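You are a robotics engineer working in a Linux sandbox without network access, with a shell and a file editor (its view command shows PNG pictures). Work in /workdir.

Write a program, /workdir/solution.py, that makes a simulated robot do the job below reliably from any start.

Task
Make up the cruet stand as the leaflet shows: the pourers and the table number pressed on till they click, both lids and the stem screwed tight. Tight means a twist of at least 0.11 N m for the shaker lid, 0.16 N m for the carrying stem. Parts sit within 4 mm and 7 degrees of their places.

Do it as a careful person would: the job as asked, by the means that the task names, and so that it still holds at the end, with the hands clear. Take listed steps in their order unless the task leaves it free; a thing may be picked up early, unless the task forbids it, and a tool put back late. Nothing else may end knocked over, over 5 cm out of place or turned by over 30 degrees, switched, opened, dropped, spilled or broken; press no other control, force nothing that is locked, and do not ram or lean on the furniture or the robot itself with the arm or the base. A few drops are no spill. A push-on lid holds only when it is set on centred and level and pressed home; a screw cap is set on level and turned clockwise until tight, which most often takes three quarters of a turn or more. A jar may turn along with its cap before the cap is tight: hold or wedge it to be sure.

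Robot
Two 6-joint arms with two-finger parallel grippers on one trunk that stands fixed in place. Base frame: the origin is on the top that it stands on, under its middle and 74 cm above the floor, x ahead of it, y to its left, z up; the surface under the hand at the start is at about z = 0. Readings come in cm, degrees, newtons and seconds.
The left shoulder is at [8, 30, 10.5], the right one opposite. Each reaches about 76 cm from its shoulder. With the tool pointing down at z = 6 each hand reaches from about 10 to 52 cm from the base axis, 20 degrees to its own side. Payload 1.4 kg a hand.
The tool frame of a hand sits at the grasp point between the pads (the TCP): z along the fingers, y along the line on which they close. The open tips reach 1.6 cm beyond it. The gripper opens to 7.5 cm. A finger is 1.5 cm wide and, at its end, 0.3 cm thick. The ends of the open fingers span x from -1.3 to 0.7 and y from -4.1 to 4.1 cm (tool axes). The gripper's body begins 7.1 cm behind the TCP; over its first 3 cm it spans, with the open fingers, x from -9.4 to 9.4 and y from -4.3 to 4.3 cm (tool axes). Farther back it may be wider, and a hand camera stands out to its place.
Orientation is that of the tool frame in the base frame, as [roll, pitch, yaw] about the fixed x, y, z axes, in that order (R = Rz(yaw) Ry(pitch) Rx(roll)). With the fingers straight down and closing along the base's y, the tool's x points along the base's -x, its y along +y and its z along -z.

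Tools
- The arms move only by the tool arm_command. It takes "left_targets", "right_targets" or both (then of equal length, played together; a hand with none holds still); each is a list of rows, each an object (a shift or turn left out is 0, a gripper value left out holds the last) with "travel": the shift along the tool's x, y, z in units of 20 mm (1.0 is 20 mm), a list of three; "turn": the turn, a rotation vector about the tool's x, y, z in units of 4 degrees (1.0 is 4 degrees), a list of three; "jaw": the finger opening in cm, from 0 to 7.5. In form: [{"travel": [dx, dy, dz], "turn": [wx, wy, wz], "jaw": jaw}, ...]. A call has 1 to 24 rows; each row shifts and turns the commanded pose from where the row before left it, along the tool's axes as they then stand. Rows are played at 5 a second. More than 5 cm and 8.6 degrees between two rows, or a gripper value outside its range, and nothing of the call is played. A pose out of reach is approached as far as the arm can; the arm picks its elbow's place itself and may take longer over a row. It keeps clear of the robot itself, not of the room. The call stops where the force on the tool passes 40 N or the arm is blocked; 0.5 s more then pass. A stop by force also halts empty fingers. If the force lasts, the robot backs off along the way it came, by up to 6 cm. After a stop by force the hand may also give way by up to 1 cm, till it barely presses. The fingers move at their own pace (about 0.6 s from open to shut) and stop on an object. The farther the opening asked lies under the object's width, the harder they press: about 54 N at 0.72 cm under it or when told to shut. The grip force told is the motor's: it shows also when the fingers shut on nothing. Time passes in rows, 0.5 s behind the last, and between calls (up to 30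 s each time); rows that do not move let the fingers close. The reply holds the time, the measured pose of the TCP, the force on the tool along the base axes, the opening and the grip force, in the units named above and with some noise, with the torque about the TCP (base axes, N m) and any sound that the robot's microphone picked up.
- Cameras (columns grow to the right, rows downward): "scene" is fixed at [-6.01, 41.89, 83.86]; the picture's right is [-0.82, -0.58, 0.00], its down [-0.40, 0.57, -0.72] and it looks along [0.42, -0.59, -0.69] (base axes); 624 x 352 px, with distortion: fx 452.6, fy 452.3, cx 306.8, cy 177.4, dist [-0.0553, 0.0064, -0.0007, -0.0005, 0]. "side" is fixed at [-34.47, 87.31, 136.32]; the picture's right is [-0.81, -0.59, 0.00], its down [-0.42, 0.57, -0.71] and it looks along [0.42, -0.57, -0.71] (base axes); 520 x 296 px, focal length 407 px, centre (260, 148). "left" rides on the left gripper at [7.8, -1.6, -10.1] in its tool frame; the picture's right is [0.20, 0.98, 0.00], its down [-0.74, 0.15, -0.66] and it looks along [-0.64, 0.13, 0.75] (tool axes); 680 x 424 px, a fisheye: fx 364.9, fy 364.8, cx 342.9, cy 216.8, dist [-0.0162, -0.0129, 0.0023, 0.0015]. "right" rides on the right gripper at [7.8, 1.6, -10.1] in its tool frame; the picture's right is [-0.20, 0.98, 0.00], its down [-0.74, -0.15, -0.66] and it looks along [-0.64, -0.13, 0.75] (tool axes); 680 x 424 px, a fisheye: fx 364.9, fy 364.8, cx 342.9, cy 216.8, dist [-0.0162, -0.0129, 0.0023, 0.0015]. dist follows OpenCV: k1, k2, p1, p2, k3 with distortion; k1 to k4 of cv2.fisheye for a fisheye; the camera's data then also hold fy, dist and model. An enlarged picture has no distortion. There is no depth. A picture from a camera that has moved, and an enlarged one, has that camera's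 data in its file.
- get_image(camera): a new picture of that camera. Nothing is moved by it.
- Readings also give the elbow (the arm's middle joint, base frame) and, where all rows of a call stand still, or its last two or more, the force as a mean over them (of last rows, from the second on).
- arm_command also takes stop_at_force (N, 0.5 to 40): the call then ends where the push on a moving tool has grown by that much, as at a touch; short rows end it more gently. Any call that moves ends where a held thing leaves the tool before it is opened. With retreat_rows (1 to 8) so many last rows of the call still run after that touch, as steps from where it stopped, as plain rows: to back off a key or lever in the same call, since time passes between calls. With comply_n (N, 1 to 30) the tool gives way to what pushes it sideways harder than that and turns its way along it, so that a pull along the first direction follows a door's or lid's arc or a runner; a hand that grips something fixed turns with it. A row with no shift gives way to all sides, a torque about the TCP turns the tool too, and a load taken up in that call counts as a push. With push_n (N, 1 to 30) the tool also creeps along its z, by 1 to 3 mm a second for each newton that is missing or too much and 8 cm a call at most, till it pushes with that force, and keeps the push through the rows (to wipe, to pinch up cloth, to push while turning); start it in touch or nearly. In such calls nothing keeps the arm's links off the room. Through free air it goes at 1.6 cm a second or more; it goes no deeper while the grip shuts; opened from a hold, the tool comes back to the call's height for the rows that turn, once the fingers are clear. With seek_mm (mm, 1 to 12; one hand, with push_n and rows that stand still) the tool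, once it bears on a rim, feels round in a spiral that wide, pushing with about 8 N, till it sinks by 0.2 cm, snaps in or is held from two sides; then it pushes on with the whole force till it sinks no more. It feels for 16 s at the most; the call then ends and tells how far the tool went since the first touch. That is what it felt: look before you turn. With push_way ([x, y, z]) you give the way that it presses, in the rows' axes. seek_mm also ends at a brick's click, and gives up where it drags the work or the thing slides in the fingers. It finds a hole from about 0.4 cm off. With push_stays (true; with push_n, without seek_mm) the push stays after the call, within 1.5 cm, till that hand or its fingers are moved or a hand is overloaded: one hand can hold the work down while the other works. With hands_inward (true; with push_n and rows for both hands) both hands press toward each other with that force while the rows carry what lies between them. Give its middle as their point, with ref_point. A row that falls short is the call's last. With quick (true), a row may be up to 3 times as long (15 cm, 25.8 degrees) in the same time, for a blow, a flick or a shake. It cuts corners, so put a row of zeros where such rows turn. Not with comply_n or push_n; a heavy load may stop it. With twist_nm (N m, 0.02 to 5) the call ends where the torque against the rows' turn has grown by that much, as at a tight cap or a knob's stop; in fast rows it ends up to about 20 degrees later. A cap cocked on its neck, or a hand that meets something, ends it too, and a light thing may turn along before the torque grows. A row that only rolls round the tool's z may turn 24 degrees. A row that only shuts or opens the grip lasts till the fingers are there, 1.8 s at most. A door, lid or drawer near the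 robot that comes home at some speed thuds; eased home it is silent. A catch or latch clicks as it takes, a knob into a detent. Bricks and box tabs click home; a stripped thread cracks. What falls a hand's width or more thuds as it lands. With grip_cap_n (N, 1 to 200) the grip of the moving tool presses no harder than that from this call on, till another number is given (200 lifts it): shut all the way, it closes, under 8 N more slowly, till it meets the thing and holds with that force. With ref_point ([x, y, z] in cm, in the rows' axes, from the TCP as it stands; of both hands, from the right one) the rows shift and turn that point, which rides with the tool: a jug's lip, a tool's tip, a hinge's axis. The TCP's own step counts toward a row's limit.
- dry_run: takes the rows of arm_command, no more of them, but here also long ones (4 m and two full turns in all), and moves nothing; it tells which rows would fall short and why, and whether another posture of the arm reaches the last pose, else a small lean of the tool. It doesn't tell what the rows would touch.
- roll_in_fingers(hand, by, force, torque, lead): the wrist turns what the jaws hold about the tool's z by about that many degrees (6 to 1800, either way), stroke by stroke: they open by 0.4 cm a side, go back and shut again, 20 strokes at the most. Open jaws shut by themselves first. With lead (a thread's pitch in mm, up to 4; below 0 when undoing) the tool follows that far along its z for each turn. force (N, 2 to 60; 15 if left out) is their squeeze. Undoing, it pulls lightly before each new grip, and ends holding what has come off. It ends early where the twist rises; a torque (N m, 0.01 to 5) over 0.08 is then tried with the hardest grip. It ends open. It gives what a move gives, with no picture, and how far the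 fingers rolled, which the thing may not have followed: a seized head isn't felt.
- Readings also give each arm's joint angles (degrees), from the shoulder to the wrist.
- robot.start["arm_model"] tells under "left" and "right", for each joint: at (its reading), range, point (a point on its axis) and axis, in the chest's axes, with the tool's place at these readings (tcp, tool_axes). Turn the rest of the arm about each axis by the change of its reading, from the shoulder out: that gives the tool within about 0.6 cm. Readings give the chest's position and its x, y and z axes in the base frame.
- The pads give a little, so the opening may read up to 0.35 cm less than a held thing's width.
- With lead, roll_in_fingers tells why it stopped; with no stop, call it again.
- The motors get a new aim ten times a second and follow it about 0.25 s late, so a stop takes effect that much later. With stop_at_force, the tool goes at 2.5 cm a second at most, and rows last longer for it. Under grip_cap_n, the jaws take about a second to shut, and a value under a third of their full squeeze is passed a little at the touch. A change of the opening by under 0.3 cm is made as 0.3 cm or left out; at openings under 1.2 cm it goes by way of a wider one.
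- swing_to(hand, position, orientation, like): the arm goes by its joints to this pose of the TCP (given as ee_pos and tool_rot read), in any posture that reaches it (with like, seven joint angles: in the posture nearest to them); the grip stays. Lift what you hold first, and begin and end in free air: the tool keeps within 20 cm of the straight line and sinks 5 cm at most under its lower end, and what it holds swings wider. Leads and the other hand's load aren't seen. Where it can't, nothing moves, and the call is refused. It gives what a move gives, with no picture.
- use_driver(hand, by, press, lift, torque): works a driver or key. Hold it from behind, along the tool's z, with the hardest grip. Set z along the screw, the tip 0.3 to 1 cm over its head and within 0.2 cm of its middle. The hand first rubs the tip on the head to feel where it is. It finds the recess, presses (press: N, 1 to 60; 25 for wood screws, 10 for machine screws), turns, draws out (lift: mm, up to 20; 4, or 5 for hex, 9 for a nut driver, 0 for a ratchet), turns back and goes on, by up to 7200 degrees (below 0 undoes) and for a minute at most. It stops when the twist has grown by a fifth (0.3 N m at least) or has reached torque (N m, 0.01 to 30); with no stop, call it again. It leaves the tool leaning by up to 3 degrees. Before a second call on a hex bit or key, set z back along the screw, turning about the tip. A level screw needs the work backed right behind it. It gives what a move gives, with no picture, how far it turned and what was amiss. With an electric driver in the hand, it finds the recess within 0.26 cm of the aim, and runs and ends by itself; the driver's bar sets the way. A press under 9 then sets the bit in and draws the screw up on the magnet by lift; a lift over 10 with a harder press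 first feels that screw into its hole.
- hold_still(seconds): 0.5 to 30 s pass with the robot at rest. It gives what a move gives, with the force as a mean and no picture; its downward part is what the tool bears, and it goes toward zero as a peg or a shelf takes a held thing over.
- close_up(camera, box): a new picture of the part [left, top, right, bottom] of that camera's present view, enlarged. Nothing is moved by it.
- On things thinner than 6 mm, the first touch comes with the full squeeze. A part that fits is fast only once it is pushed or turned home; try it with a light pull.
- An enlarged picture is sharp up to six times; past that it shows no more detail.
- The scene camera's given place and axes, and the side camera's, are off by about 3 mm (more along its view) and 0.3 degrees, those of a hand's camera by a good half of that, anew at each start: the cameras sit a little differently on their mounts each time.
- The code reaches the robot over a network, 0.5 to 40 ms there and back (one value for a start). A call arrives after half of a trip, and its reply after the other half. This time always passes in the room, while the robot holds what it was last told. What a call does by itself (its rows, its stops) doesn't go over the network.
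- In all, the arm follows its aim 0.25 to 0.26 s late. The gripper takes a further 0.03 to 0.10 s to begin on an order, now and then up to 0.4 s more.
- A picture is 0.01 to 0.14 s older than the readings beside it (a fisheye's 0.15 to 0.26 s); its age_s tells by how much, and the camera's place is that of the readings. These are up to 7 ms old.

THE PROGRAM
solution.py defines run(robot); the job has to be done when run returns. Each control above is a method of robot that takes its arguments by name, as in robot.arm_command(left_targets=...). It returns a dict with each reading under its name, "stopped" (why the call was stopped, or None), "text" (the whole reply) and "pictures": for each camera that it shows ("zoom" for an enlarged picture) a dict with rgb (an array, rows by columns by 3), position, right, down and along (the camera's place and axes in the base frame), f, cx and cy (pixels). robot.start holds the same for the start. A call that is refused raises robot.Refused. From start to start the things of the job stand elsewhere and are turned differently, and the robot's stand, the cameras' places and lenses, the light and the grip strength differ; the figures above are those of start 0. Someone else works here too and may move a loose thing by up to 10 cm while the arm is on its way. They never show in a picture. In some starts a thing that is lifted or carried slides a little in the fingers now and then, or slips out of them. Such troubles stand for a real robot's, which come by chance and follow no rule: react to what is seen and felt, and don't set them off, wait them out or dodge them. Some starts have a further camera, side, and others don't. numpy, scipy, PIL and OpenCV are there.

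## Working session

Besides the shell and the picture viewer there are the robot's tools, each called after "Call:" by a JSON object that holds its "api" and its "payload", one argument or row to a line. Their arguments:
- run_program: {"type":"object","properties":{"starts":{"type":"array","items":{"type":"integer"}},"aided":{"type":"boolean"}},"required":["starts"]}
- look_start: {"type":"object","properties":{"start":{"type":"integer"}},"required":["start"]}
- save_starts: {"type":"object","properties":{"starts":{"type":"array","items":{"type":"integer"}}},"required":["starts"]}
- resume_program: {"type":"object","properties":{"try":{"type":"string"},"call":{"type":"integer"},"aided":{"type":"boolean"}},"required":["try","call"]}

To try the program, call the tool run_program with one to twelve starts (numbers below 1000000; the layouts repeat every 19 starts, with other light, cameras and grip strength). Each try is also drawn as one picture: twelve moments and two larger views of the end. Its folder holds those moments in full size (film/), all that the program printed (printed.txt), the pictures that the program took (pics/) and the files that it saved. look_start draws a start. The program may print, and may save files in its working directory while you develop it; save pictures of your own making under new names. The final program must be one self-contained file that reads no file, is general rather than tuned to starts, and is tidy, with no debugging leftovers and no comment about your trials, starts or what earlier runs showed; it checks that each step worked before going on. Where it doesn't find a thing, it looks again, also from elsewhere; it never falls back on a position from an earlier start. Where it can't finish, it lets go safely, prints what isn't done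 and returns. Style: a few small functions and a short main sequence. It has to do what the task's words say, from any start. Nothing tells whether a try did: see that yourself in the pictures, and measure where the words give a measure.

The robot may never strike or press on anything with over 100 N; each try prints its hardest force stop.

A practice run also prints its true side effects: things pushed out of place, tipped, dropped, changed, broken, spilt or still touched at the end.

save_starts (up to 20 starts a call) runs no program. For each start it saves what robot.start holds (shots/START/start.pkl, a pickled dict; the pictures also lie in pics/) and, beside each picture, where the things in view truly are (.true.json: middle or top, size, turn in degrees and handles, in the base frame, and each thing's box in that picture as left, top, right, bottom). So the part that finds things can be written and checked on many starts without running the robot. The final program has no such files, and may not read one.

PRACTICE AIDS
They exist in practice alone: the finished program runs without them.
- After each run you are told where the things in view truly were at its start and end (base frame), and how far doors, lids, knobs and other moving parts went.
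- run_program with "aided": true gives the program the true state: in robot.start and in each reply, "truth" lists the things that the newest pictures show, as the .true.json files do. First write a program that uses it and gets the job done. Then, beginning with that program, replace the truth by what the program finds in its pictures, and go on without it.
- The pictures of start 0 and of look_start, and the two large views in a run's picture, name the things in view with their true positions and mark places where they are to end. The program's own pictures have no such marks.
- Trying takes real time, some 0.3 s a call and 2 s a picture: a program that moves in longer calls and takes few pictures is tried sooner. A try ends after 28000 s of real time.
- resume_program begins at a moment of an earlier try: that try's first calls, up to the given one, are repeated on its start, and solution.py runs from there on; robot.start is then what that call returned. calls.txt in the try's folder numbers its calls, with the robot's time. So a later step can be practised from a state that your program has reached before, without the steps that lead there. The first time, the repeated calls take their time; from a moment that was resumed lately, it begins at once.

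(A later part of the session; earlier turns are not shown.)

```bash
cd /workdir/runs/015_start52; grep -v '\] look\|  call' log.txt | cut -c1-190 | head -150
```

```text
[5|5] located stand 0.55/0.23 [ 0.2  -0.81  0.  ] tilt 0/0 yaw 0 -90.0
[16|26] located first tray 0.64/0.62 [ 0.08 -0.23  0.  ] tilt 0/0 yaw 1 -90.0
[16|26] located second tray 0.62/0.00 [ 0.04 -0.03 -0.  ] tilt 0/0 yaw -1 -91.0
[16|26] located leaflet 0.50/0.39 [50.9  -5.69  0.06] yaw -0 None
[16|26] located oil cruet 0.52/0.31 [-0.11  0.1   0.  ] tilt 0/0 yaw 0 -91.0
[16|26] located vinegar cruet 0.49/0.18 [-0.15 -0.21  0.  ] tilt 0/0 yaw 0 -7.0
[16|26] located toothpick holder 0.55/0.17 [-0.32  0.16 -0.  ] tilt 0/0 yaw 0 -91.0
[16|26] located table number 0.49/0.16 [-0.11  0.1   0.17] tilt 102/105 axis 161 -106.0
[16|26] located pepper shaker 0.70/0.21 [0.35 0.12 0.  ] tilt 0/0 yaw 0 -90.0
[16|26] located stem 0.49/0.24 [ 0.38  0.12 -0.05] tilt 0/0 yaw 0 -90.0
[16|26] located first pourer 0.41/0.39 [ 0.    0.14 -0.1 ] tilt 0/0 yaw 0 -91.0
[16|26] located second pourer 0.39/0.32 [-2.04  0.22 -0.26] tilt 89/90 axis -153 139.0
[16|26] located salt shaker 0.50/0.29 [0.05 0.1  0.  ] tilt 0/0 yaw 0 -35.0
[16|26] located first lid 0.50/0.46 [ 0.19 -0.17 -0.05] tilt 0/0 yaw 0 -90.0
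[16|26] located second lid 0.46/0.31 [ 0.17  0.03 -0.05] tilt 0/0 yaw 0 -90.0
[21|62] located second pourer 0.56/0.32 [ 0.25  0.37 -0.18] tilt 87/90 axis -39 139.0
[24|62]   confirm second pourer 0.81 [ 0.22  0.32 -0.26] tilt 92/90
[24|62] PLAN second pourer 13.6 left 110 0  [-0.5  -0.87  0.  ] [21.39  4.4   1.25]
[30|94]   confirm second pourer 0.86 [ 0.12  0.31 -0.27] tilt 92/90
[34|100]   hover second pourer [ 0.1   0.3  -0.28] tilt 92/90 miss [-0.28 -0.05  0.25 -0.01  0.03 -0.04] sd [0.4  0.48 5.47 0.05 0.03 0.05]
[36|103]   gripped second pourer 2.08 59.4 [ 0.1   0.5  -0.28] tilt 92/90
[42|115]   down second pourer 0.18 [-0.1  -0.33  0.14] tilt 90/89 [1.1, -0.1, 4.7]
[47|120]   ## done [-1.0, 2.6, -0.8] [-0.03, -0.02, -0.02] z 7.28 4.17 [20.9, 1.8, 1.3] -31 90 | [ 0.02  0.3  -0.06] tilt 91/90
[49|120]   confirm second pourer 0.82 [ 0.05  0.34 -0.09] tilt 91/90
[54|126] located table number 0.56/0.00 [ 0.31  0.29 -0.22] tilt 101/105 axis 160 -106.0
[57|126]   confirm table number 0.71 [ 0.32  0.33 -0.11] tilt 104/105
[57|126] PLAN table number 34.0 right -60 0  [-0.97  0.   -0.26] [ 22.29 -10.     1.55]
[61|134]   confirm table number 0.72 [ 0.31  0.32 -0.11] tilt 104/105
[65|139]   hover table number [ 0.3   0.32 -0.13] tilt 104/105 miss [-0.49  0.37  0.3  -0.03  0.09 -0.01] sd [0.28 0.3  0.35 0.04 0.03 0.05]
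[67|142]   gripped table number 4.28 59.5 [ 0.2   0.32 -0.13] tilt 104/105
[76|169]   down table number -0.01 [ 0.24  0.31 -0.01] tilt 105/105 [-0.2, -2.0, 2.6]
[81|174]   ## done [-0.8, 0.3, -0.7] [0.01, 0.03, 0.0] z 5.93 6.08 [19.8, -10.0, 0.9] -91 105 | [0.5  0.26 0.03] tilt 104/105
[83|174]   confirm table number 0.78 [0.52 0.26 0.04] tilt 104/105
[83|174] PLAN stem 4.4 right 40 120 stand [0. 0. 1.] [3.   0.   1.45]
[87|183]   confirm stem 0.70 [ 0.86  0.31 -0.07] tilt 0/0
[91|189]   hover stem [ 0.89  0.34 -0.06] tilt 0/0 miss [ 0.34  0.39 -0.15  0.06 -0.25  0.05] sd [0.15 0.19 0.17 0.07 0.04 0.04]
[93|191]   hover stem [ 0.91  0.34 -0.06] tilt 0/0 miss [-0.16  0.   -0.03 -0.    0.09  0.21] sd [0.14 0.18 0.17 0.07 0.04 0.04]
[95|195]   gripped stem 2.67 60.0 [ 0.91  0.34 -0.06] tilt 0/0
[104|210]   confirm stand 0.47 [ 0.49  0.48 -0.06] tilt 1/0
[108|213]   confirm stem 0.62 [0.59 0.66 0.07] tilt 1/0
[112|216]   align stem [0.63 0.67 0.01] tilt 1/1 | [ 0.49  0.45 -0.05] tilt 1/0 off [-0.24  0.08  0.25] tilt 0.7 sd [0.13 0.16 2.21 0.04 0.03 0.03]
[116|219]   align stem [0.55 0.62 0.04] tilt 1/1 | [ 0.49  0.45 -0.05] tilt 1/0 off [0.04 0.03 0.69] tilt 0.1 sd [0.11 0.13 2.09 0.04 0.03 0.03]
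[118|224]   down stem 0.40 [ 0.66  0.63 -0.09] tilt 1/0 [1.3, 2.5, 1.5]
[120|230]   ## turned None [2.4, 0.3, 12.4] [-0.02, 0.03, -0.01] z 13.45 2.65 [36.0, -7.5, 8.9] -145 0 | [33.0, -7.5, 1.3] -90 0 | [0.66 0.63 0.01] tilt 1/0
[126|239]   gripped stem 2.62 60.1 [0.63 0.73 0.1 ] tilt 0/0
[128|246]   ## turned None [0.9, -2.0, 12.9] [0.09, 0.06, 0.02] z 13.41 2.62 [36.0, -7.5, 8.9] 97 0 | [33.0, -7.5, 1.3] -90 0 | [0.63 0.73 0.1 ] tilt 0/0
[134|255]   gripped stem 2.62 60.1 [0.64 0.74 0.06] tilt 0/0
[136|262]   ## turned None [-0.3, -4.3, 10.9] [0.02, -0.02, 0.0] z 13.46 2.62 [36.0, -7.5, 8.9] -22 0 | [33.0, -7.5, 1.3] -90 0 | [0.64 0.74 0.06] tilt 0/0
[142|272]   gripped stem 2.6 60.1 [0.65 0.75 0.03] tilt 0/0
[144|278]   ## turned None [1.5, -1.9, 12.2] [0.04, 0.11, 0.02] z 13.40 2.6 [36.0, -7.5, 8.8] -141 0 | [33.0, -7.5, 1.3] -90 0 | [0.65 0.75 0.13] tilt 0/0
[150|288]   gripped stem 2.62 59.4 [0.65 0.75 0.11] tilt 0/0
[152|294]   ## turned None [0.3, -3.5, 12.4] [0.25, -0.05, 0.04] z 13.30 2.6 [36.0, -7.5, 8.8] 99 0 | [33.0, -7.5, 1.3] -90 0 | [0.65 0.75 0.11] tilt 0/0
[158|303]   gripped stem 2.62 60.3 [0.65 0.75 0.07] tilt 0/0
[160|309]   ## turned None [0.6, -1.9, 11.0] [0.1, 0.12, 0.04] z 13.22 2.6 [36.0, -7.5, 8.8] -21 0 | [33.0, -7.5, 1.3] -90 0 | [0.65 0.75 0.07] tilt 0/0
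[166|319]   gripped stem 2.6 59.9 [0.65 0.76 0.03] tilt 0/0
[168|325]   ## turned None [2.3, 1.6, 13.6] [-0.13, 0.07, -0.03] z 13.19 2.6 [36.0, -7.5, 8.7] -140 0 | [33.0, -7.5, 1.3] -90 0 | [0.65 0.76 0.13] tilt 0/0
[174|335]   gripped stem 2.6 60.1 [0.65 0.76 0.1 ] tilt 0/0
[176|341]   ## turned None [-0.7, -2.0, 12.7] [0.09, 0.09, -0.02] z 13.20 2.6 [36.0, -7.5, 8.7] 100 0 | [33.0, -7.5, 1.3] -90 0 | [0.65 0.76 0.1 ] tilt 0/0
[182|351]   gripped stem 2.6 59.7 [0.66 0.77 0.06] tilt 0/0
[184|357]   ## turned None [0.9, -1.8, 11.1] [0.04, -0.04, -0.02] z 12.97 2.6 [36.0, -7.5, 8.7] -20 0 | [33.0, -7.5, 1.3] -90 0 | [0.66 0.77 0.06] tilt 0/0
[190|366]   gripped stem 2.6 60.0 [0.66 0.77 0.03] tilt 0/0
[192|372]   ## turned None [0.3, -1.7, 10.2] [0.03, -0.05, -0.02] z 13.00 2.6 [36.0, -7.5, 8.6] -140 0 | [33.0, -7.5, 1.3] -90 0 | [0.66 0.77 0.13] tilt 0/0
[198|382]   gripped stem 2.6 59.6 [0.66 0.77 0.09] tilt 0/0
[200|388]   ## turned None [0.2, -2.1, 12.6] [0.08, 0.08, -0.01] z 13.22 2.6 [36.0, -7.5, 8.6] 101 0 | [33.0, -7.5, 1.3] -90 0 | [0.66 0.77 0.09] tilt 0/0
[206|398]   gripped stem 2.6 59.3 [0.66 0.78 0.05] tilt 0/0
[208|404]   ## turned None [0.8, -2.0, 10.6] [0.05, -0.07, 0.1] z 12.88 2.6 [36.0, -7.5, 8.6] -18 0 | [33.0, -7.5, 1.3] -90 0 | [0.66 0.78 0.05] tilt 0/0
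[214|413]   gripped stem 2.62 60.0 [0.66 0.77 0.03] tilt 0/0
[216|416]   ## turned stopped in row 3 (right hand): the torque grew by the amount asked; the commanded pose is now the measured one [-1.1, -0.7, -0.7] [0.08, 0.2, -0.02] z 12.74 2.62 [36.0,
[222|423]   gripped stem 2.67 60.0 [0.66 0.78 0.01] tilt 0/0
[224|427]   ## turned stopped in row 5 (right hand): the torque grew by the amount asked; the commanded pose is now the measured one [-0.3, 0.0, 0.1] [0.16, 0.03, -0.09] z 12.58 2.62 [36.0, 
[230|431]   ## done [-0.3, 0.4, -0.8] [-0.04, 0.0, -0.08] z 16.66 4.5 [36.0, -7.5, 8.6] -29 0 | [33.0, -7.5, 1.3] -90 0 | [ 0.64  0.58 -0.02] tilt 1/0
[230|431] PLAN oil cruet 1.8 left 40 0 stand [0. 0. 1.] [3.  6.2 0.9]
[235|437]   confirm oil cruet 0.49 [ 0.04  0.74 -0.07] tilt 0/0
[239|443]   hover oil cruet [-0.03  0.77 -0.09] tilt 0/0 miss [-0.23  0.22 -0.38 -0.04 -0.24 -0.02] sd [0.15 0.16 0.15 0.05 0.04 0.03]
[241|446]   gripped oil cruet 4.7 60.0 [-0.03  0.77 -0.09] tilt 0/0
[250|463]   confirm stand 0.47 [ 0.45  0.5  -0.07] tilt 1/0
[254|467]   confirm oil cruet 0.57 [ 0.33  0.56 -0.03] tilt 1/0
[258|471]   align oil cruet [0.41 0.58 0.  ] tilt 0/0 | [ 0.45  0.53 -0.07] tilt 1/0 off [0.23 0.02 0.69] tilt 0.4 sd [0.2  0.18 1.54 0.03 0.03 0.03]
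[262|474]   align oil cruet [ 0.35  0.57 -0.  ] tilt 1/0 | [ 0.45  0.53 -0.07] tilt 1/0 off [ 0.05 -0.11  0.99] tilt 0.2 sd [0.17 0.15 1.33 0.02 0.03 0.02]
[266|478]   align oil cruet [ 0.4   0.57 -0.02] tilt 1/1 | [ 0.45  0.54 -0.07] tilt 1/0 off [-0.11  0.01  0.57] tilt 0.0 sd [0.15 0.13 1.19 0.02 0.03 0.02]
[270|482]   align oil cruet [ 0.4   0.61 -0.02] tilt 1/1 | [ 0.45  0.54 -0.07] tilt 1/0 off [-0.02 -0.09  0.67] tilt 0.3 sd [0.14 0.12 1.09 0.02 0.03 0.02]
[272|487]   down oil cruet 0.02 [ 0.31  0.61 -0.07] tilt 1/1 [0.5, 0.5, 3.5]
[278|491]   ## done [-0.2, -0.3, -1.4] [0.0, -0.06, 0.0] z 11.91 6.5 [35.9, -1.4, 6.2] -132 0 | [33.0, -7.5, 1.3] -90 0 | [ 0.43  0.63 -0.06] tilt 0/0
[281|491]   confirm oil cruet 0.51 [ 0.43  0.63 -0.06] tilt 0/0
[281|491] PLAN vinegar cruet 3.3 right 35 0 stand [0. 0. 1.] [ 3.  -6.2  0.9]
[286|500]   confirm vinegar cruet 0.58 [ 0.6   0.59 -0.14] tilt 0/0
[290|505]   hover vinegar cruet [ 0.6   0.6  -0.14] tilt 0/0 miss [ 0.26  0.39  0.29  0.03 -0.09 -0.06] sd [0.19 0.13 0.13 0.03 0.05 0.03]
[292|509]   gripped vinegar cruet 4.6 59.8 [ 0.6   0.6  -0.14] tilt 0/0
[300|519]   confirm stand 0.49 [ 0.32  0.55 -0.06] tilt 1/0
[304|522]   confirm vinegar cruet 0.37 [ 0.49  0.55 -0.02] tilt 1/1
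[307|522]   confirm vinegar cruet 0.33 [ 0.52  0.57 -0.07] tilt 1/1
[311|526]   align vinegar cruet [ 0.5   0.57 -0.08] tilt 1/1 | [ 0.3   0.58 -0.05] tilt 1/0 off [-0.01  0.3   1.04] tilt 0.6 sd [0.18 0.15 2.39 0.03 0.03 0.03]
[315|530]   align vinegar cruet [ 0.45  0.57 -0.06] tilt 1/0 | [ 0.3   0.58 -0.05] tilt 1/0 off [-0.17 -0.04  0.66] tilt 0.1 sd [0.15 0.13 1.81 0.02 0.03 0.02]
[319|533]   align vinegar cruet [ 0.42  0.54 -0.08] tilt 1/1 | [ 0.3   0.58 -0.05] tilt 1/0 off [0.   0.02 0.64] tilt 0.1 sd [0.14 0.12 1.63 0.02 0.02 0.02]
[321|538]   down vinegar cruet 0.08 [ 0.52  0.57 -0.05] tilt 1/1 [1.5, 1.1, 3.4]
[327|543]   ## done [0.7, 1.0, -0.6] [-0.01, -0.04, 0.0] z 11.13 6.5 [36.1, -13.7, 6.2] 0 0 | [33.0, -7.5, 1.3] -90 0 | [ 0.43  0.58 -0.04] tilt 0/0
[330|543]   confirm vinegar cruet 0.47 [ 0.44  0.59 -0.04] tilt 0/0
[330|543] PLAN first pourer 4.0 left 30 0 oil cruet [0. 0. 1.] [0.   0.   9.15]
[335|552]   confirm first pourer 0.81 [-0.44  0.64 -0.13] tilt 1/0
[339|558]   hover first pourer [-0.45  0.68 -0.13] tilt 1/0 miss [-0.29  0.03  0.06 -0.08  0.03 -0.02] sd [0.41 0.36 0.12 0.04 0.04 0.04]
[341|562]   gripped first pourer 2.05 59.9 [-0.45  0.68 -0.13] tilt 1/1
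[350|575]   confirm oil cruet 0.57 [ 0.21  0.69 -0.04] tilt 1/0
[354|578]   confirm first pourer 0.75 [0.26 0.63 0.01] tilt 1/1
[358|582]   align first pourer [ 0.23  0.63 -0.02] tilt 1/2 | [ 0.2   0.67 -0.03] tilt 1/0 off [ 0.08 -0.02  0.41] tilt 0.8 sd [0.39 0.36 2.56 0.03 0.03 0.03]
[360|586]   down first pourer 0.19 [ 0.16  0.51 -0.19] tilt 1/1 [0.3, 1.7, 2.7]
[361|588]   ## pushed 8 [-1.5, 1.2, 6.3] [-0.03, -0.1, -0.04] z 13.96 2.3 [36.0, -1.4, 13.1] -118 1 | [36.0, -1.4, 6.2] -133 0 | [ 0.16  0.51 -0.09] tilt 1/1
[362|590]   ## pushed 12 [0.8, -0.3, 11.7] [0.0, 0.0, 0.02] z 13.83 2.3 [35.9, -1.4, 13.1] -118 1 | [36.0, -1.4, 6.2] -133 0 | [ 0.26  0.51 -0.09] tilt 1/1
[363|591]   ## pushed 16 [0.6, 0.7, 15.6] [-0.13, 0.0, -0.04] z 13.63 2.3 [36.0, -1.4, 13.0] -118 0 | [36.0, -1.4, 6.2] -133 0 | [0.16 0.51 0.01] tilt 1/0
[369|596]   ## done [-0.1, -1.4, -1.2] [-0.02, -0.07, 0.04] z 18.37 4.2 [36.0, -1.4, 13.0] -118 0 | [36.0, -1.4, 6.2] -133 0 | [ 0.2   0.61 -0.06] tilt 2/0
[376|607] located second pourer 0.52/0.00 [0.21 0.41 0.12] tilt 90/90 axis -123 -31.0
[378|607]   confirm second pourer 0.73 [0.11 0.37 0.05] tilt 88/90
[378|607] PLAN second pourer 7.9 right -45 0 vinegar cruet [0. 0. 1.] [0.   0.   9.15]
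[381|612]   confirm second pourer 0.75 [0.11 0.38 0.05] tilt 88/90
[385|618]   hover second pourer [0.1  0.41 0.04] tilt 88/90 miss [-0.79  0.4   0.91  0.06  0.08  0.28] sd [0.44 0.85 6.16 0.04 0.03 0.05]
[387|620]   hover second pourer [0.1  0.41 0.04] tilt 89/90 miss [-0.06 -0.31  0.13  0.05 -0.14 -0.13] sd [0.42 0.81 6.01 0.04 0.03 0.05]
[389|624]   gripped second pourer 2.05 60.0 [-0.3   0.61  0.14] tilt 89/90
[398|640]   confirm vinegar cruet 0.53 [ 0.54  0.62 -0.06] tilt 0/0
[402|644]   confirm second pourer 0.63 [ 0.61  0.73 -0.06] tilt 2/1
[406|647]   align second pourer [ 0.63  0.65 -0.09] tilt 1/2 | [ 0.53  0.68 -0.05] tilt 0/0 off [-0.12  0.11  0.76] tilt 0.3 sd [0.27 0.39 5.16 0.04 0.03 0.03]
[410|651]   align second pourer [ 0.52  0.69 -0.07] tilt 0/2 | [ 0.52  0.69 -0.05] tilt 0/0 off [ 0.06 -0.    0.58] tilt 0.3 sd [0.23 0.33 4.79 0.04 0.03 0.03]
[412|655]   down second pourer 0.19 [ 0.53  0.66 -0.21] tilt 0/2 [-0.9, 1.0, 3.6]
[413|657]   ## pushed 8 [1.7, 1.4, 7.9] [0.0, -0.01, -0.05] z 12.84 2.3 [36.1, -13.9, 13.1] -136 2 | [36.1, -13.8, 6.2] 0 0 | [ 0.53  0.66 -0.11] tilt 0/2
[414|658]   ## pushed 12 [-0.5, 1.8, 11.6] [0.05, -0.01, 0.03] z 12.73 2.3 [36.1, -13.9, 13.1] -135 2 | [36.1, -13.8, 6.2] 0 0 | [ 0.53  0.66 -0.11] tilt 0/2
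[415|660]   ## pushed 16 [1.5, 1.4, 15.3] [0.1, 0.08, -0.05] z 12.61 2.3 [36.0, -13.8, 13.0] -135 0 | [36.1, -13.8, 6.2] 0 0 | [ 0.63  0.56 -0.01] tilt 0/0
[421|665]   ## done [-0.2, 0.3, 0.0] [0.0, 0.02, -0.03] z 17.04 4.2 [36.1, -13.7, 13.0] -135 0 | [36.1, -13.7, 6.2] 0 0 | [ 0.49  0.7  -0.05] tilt 3/0
[421|665] PLAN salt shaker 2.4 right 45 0 stand [0. 0. 1.] [-3.8  6.2  0.9]
[426|672]   confirm salt shaker 0.77 [ 0.71  0.61 -0.1 ] tilt 0/0
[430|679]   hover salt shaker [ 0.71  0.64 -0.11] tilt 0/0 miss [-0.27  0.71 -0.2   0.18 -0.01  0.02] sd [0.2  0.18 0.14 0.04 0.03 0.03]
[432|683]   gripped salt shaker 3.67 60.1 [ 0.71  0.74 -0.11] tilt 0/0
[443|706]   confirm stand 0.49 [ 0.36  0.65 -0.08] tilt 1/0
[447|710]   confirm salt shaker 0.63 [ 0.21  0.64 -0.01] tilt 1/0
[451|713]   align salt shaker [ 0.2   0.64 -0.02] tilt 1/1 | [ 0.35  0.66 -0.08] tilt 1/0 off [-0.16 -0.02  0.5 ] tilt 0.7 sd [0.19 0.22 1.9  0.03 0.02 0.02]
[455|716]   align salt shaker [ 0.23  0.57 -0.05] tilt 1/0 | [ 0.34  0.66 -0.09] tilt 1/0 off [0.   0.03 0.77] tilt 0.2 sd [0.16 0.18 1.74 0.02 0.02 0.02]
[457|721]   down salt shaker -0.03 [ 0.2   0.65 -0.05] tilt 1/1 [-1.7, 0.0, 3.6]
[463|726]   ## done [0.2, 1.1, 0.3] [-0.02, 0.01, 0.03] z 9.26 5.47 [29.3, -1.4, 3.9] -8 0 | [33.0, -7.5, 1.3] -90 0 | [ 0.23  0.63 -0.06] tilt 1/0
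[466|726]   confirm salt shaker 0.65 [ 0.24  0.64 -0.06] tilt 1/0
[466|726] PLAN pepper shaker 2.0 right -20 0 stand [0. 0. 1.] [-3.8 -6.2  0.9]
[472|738]   confirm pepper shaker 0.57 [ 0.9   0.57 -0.12] tilt 1/0
[476|744]   hover pepper shaker [ 0.92  0.59 -0.13] tilt 1/0 miss [-0.01  0.68 -0.08  0.11  0.1  -0.02] sd [0.25 0.21 0.14 0.03 0.04 0.05]
[478|747]   gripped pepper shaker 3.67 59.9 [ 1.02  0.59 -0.13] tilt 1/0
[486|756]   confirm stand 0.41 [ 0.36  0.72 -0.07] tilt 1/0
[490|760]   confirm pepper shaker 0.50 [ 0.54  0.35 -0.06] tilt 1/1
[494|764]   align pepper shaker [ 0.53  0.47 -0.09] tilt 1/1 | [ 0.36  0.73 -0.07] tilt 1/0 off [0.11 0.27 0.86] tilt 0.8 sd [0.31 0.4  2.35 0.03 0.03 0.03]
[498|767]   align pepper shaker [ 0.49  0.48 -0.03] tilt 1/1 | [ 0.36  0.73 -0.07] tilt 1/0 off [0.15 0.04 0.71] tilt 0.1 sd [0.26 0.3  2.24 0.03 0.03 0.03]
[502|770]   align pepper shaker [ 0.48  0.44 -0.1 ] tilt 1/1 | [ 0.35  0.73 -0.07] tilt 1/0 off [-0.06 -0.09  0.74] tilt 0.1 sd [0.24 0.28 2.16 0.02 0.02 0.02]
[506|774]   align pepper shaker [ 0.5   0.41 -0.09] tilt 1/1 | [ 0.35  0.73 -0.07] tilt 1/0 off [0.17 0.08 0.75] tilt 0.2 sd [0.22 0.24 2.08 0.02 0.02 0.02]
[508|778]   down pepper shaker 0.02 [ 0.43  0.44 -0.12] tilt 1/2 [-0.5, 2.4, 3.4]
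[514|783]   ## done [0.3, -0.7, -0.4] [0.02, 0.01, 0.02] z 9.96 5.47 [29.2, -13.7, 3.9] -39 0 | [33.0, -7.5, 1.3] -90 0 | [ 0.53  0.59 -0.06] tilt 1/0
[517|783]   confirm pepper shaker 0.65 [ 0.56  0.6  -0.05] tilt 1/0
[517|783] PLAN first lid 14.1 right -5 75 salt shaker [0. 0. 1.] [0.   0.   4.95]
```

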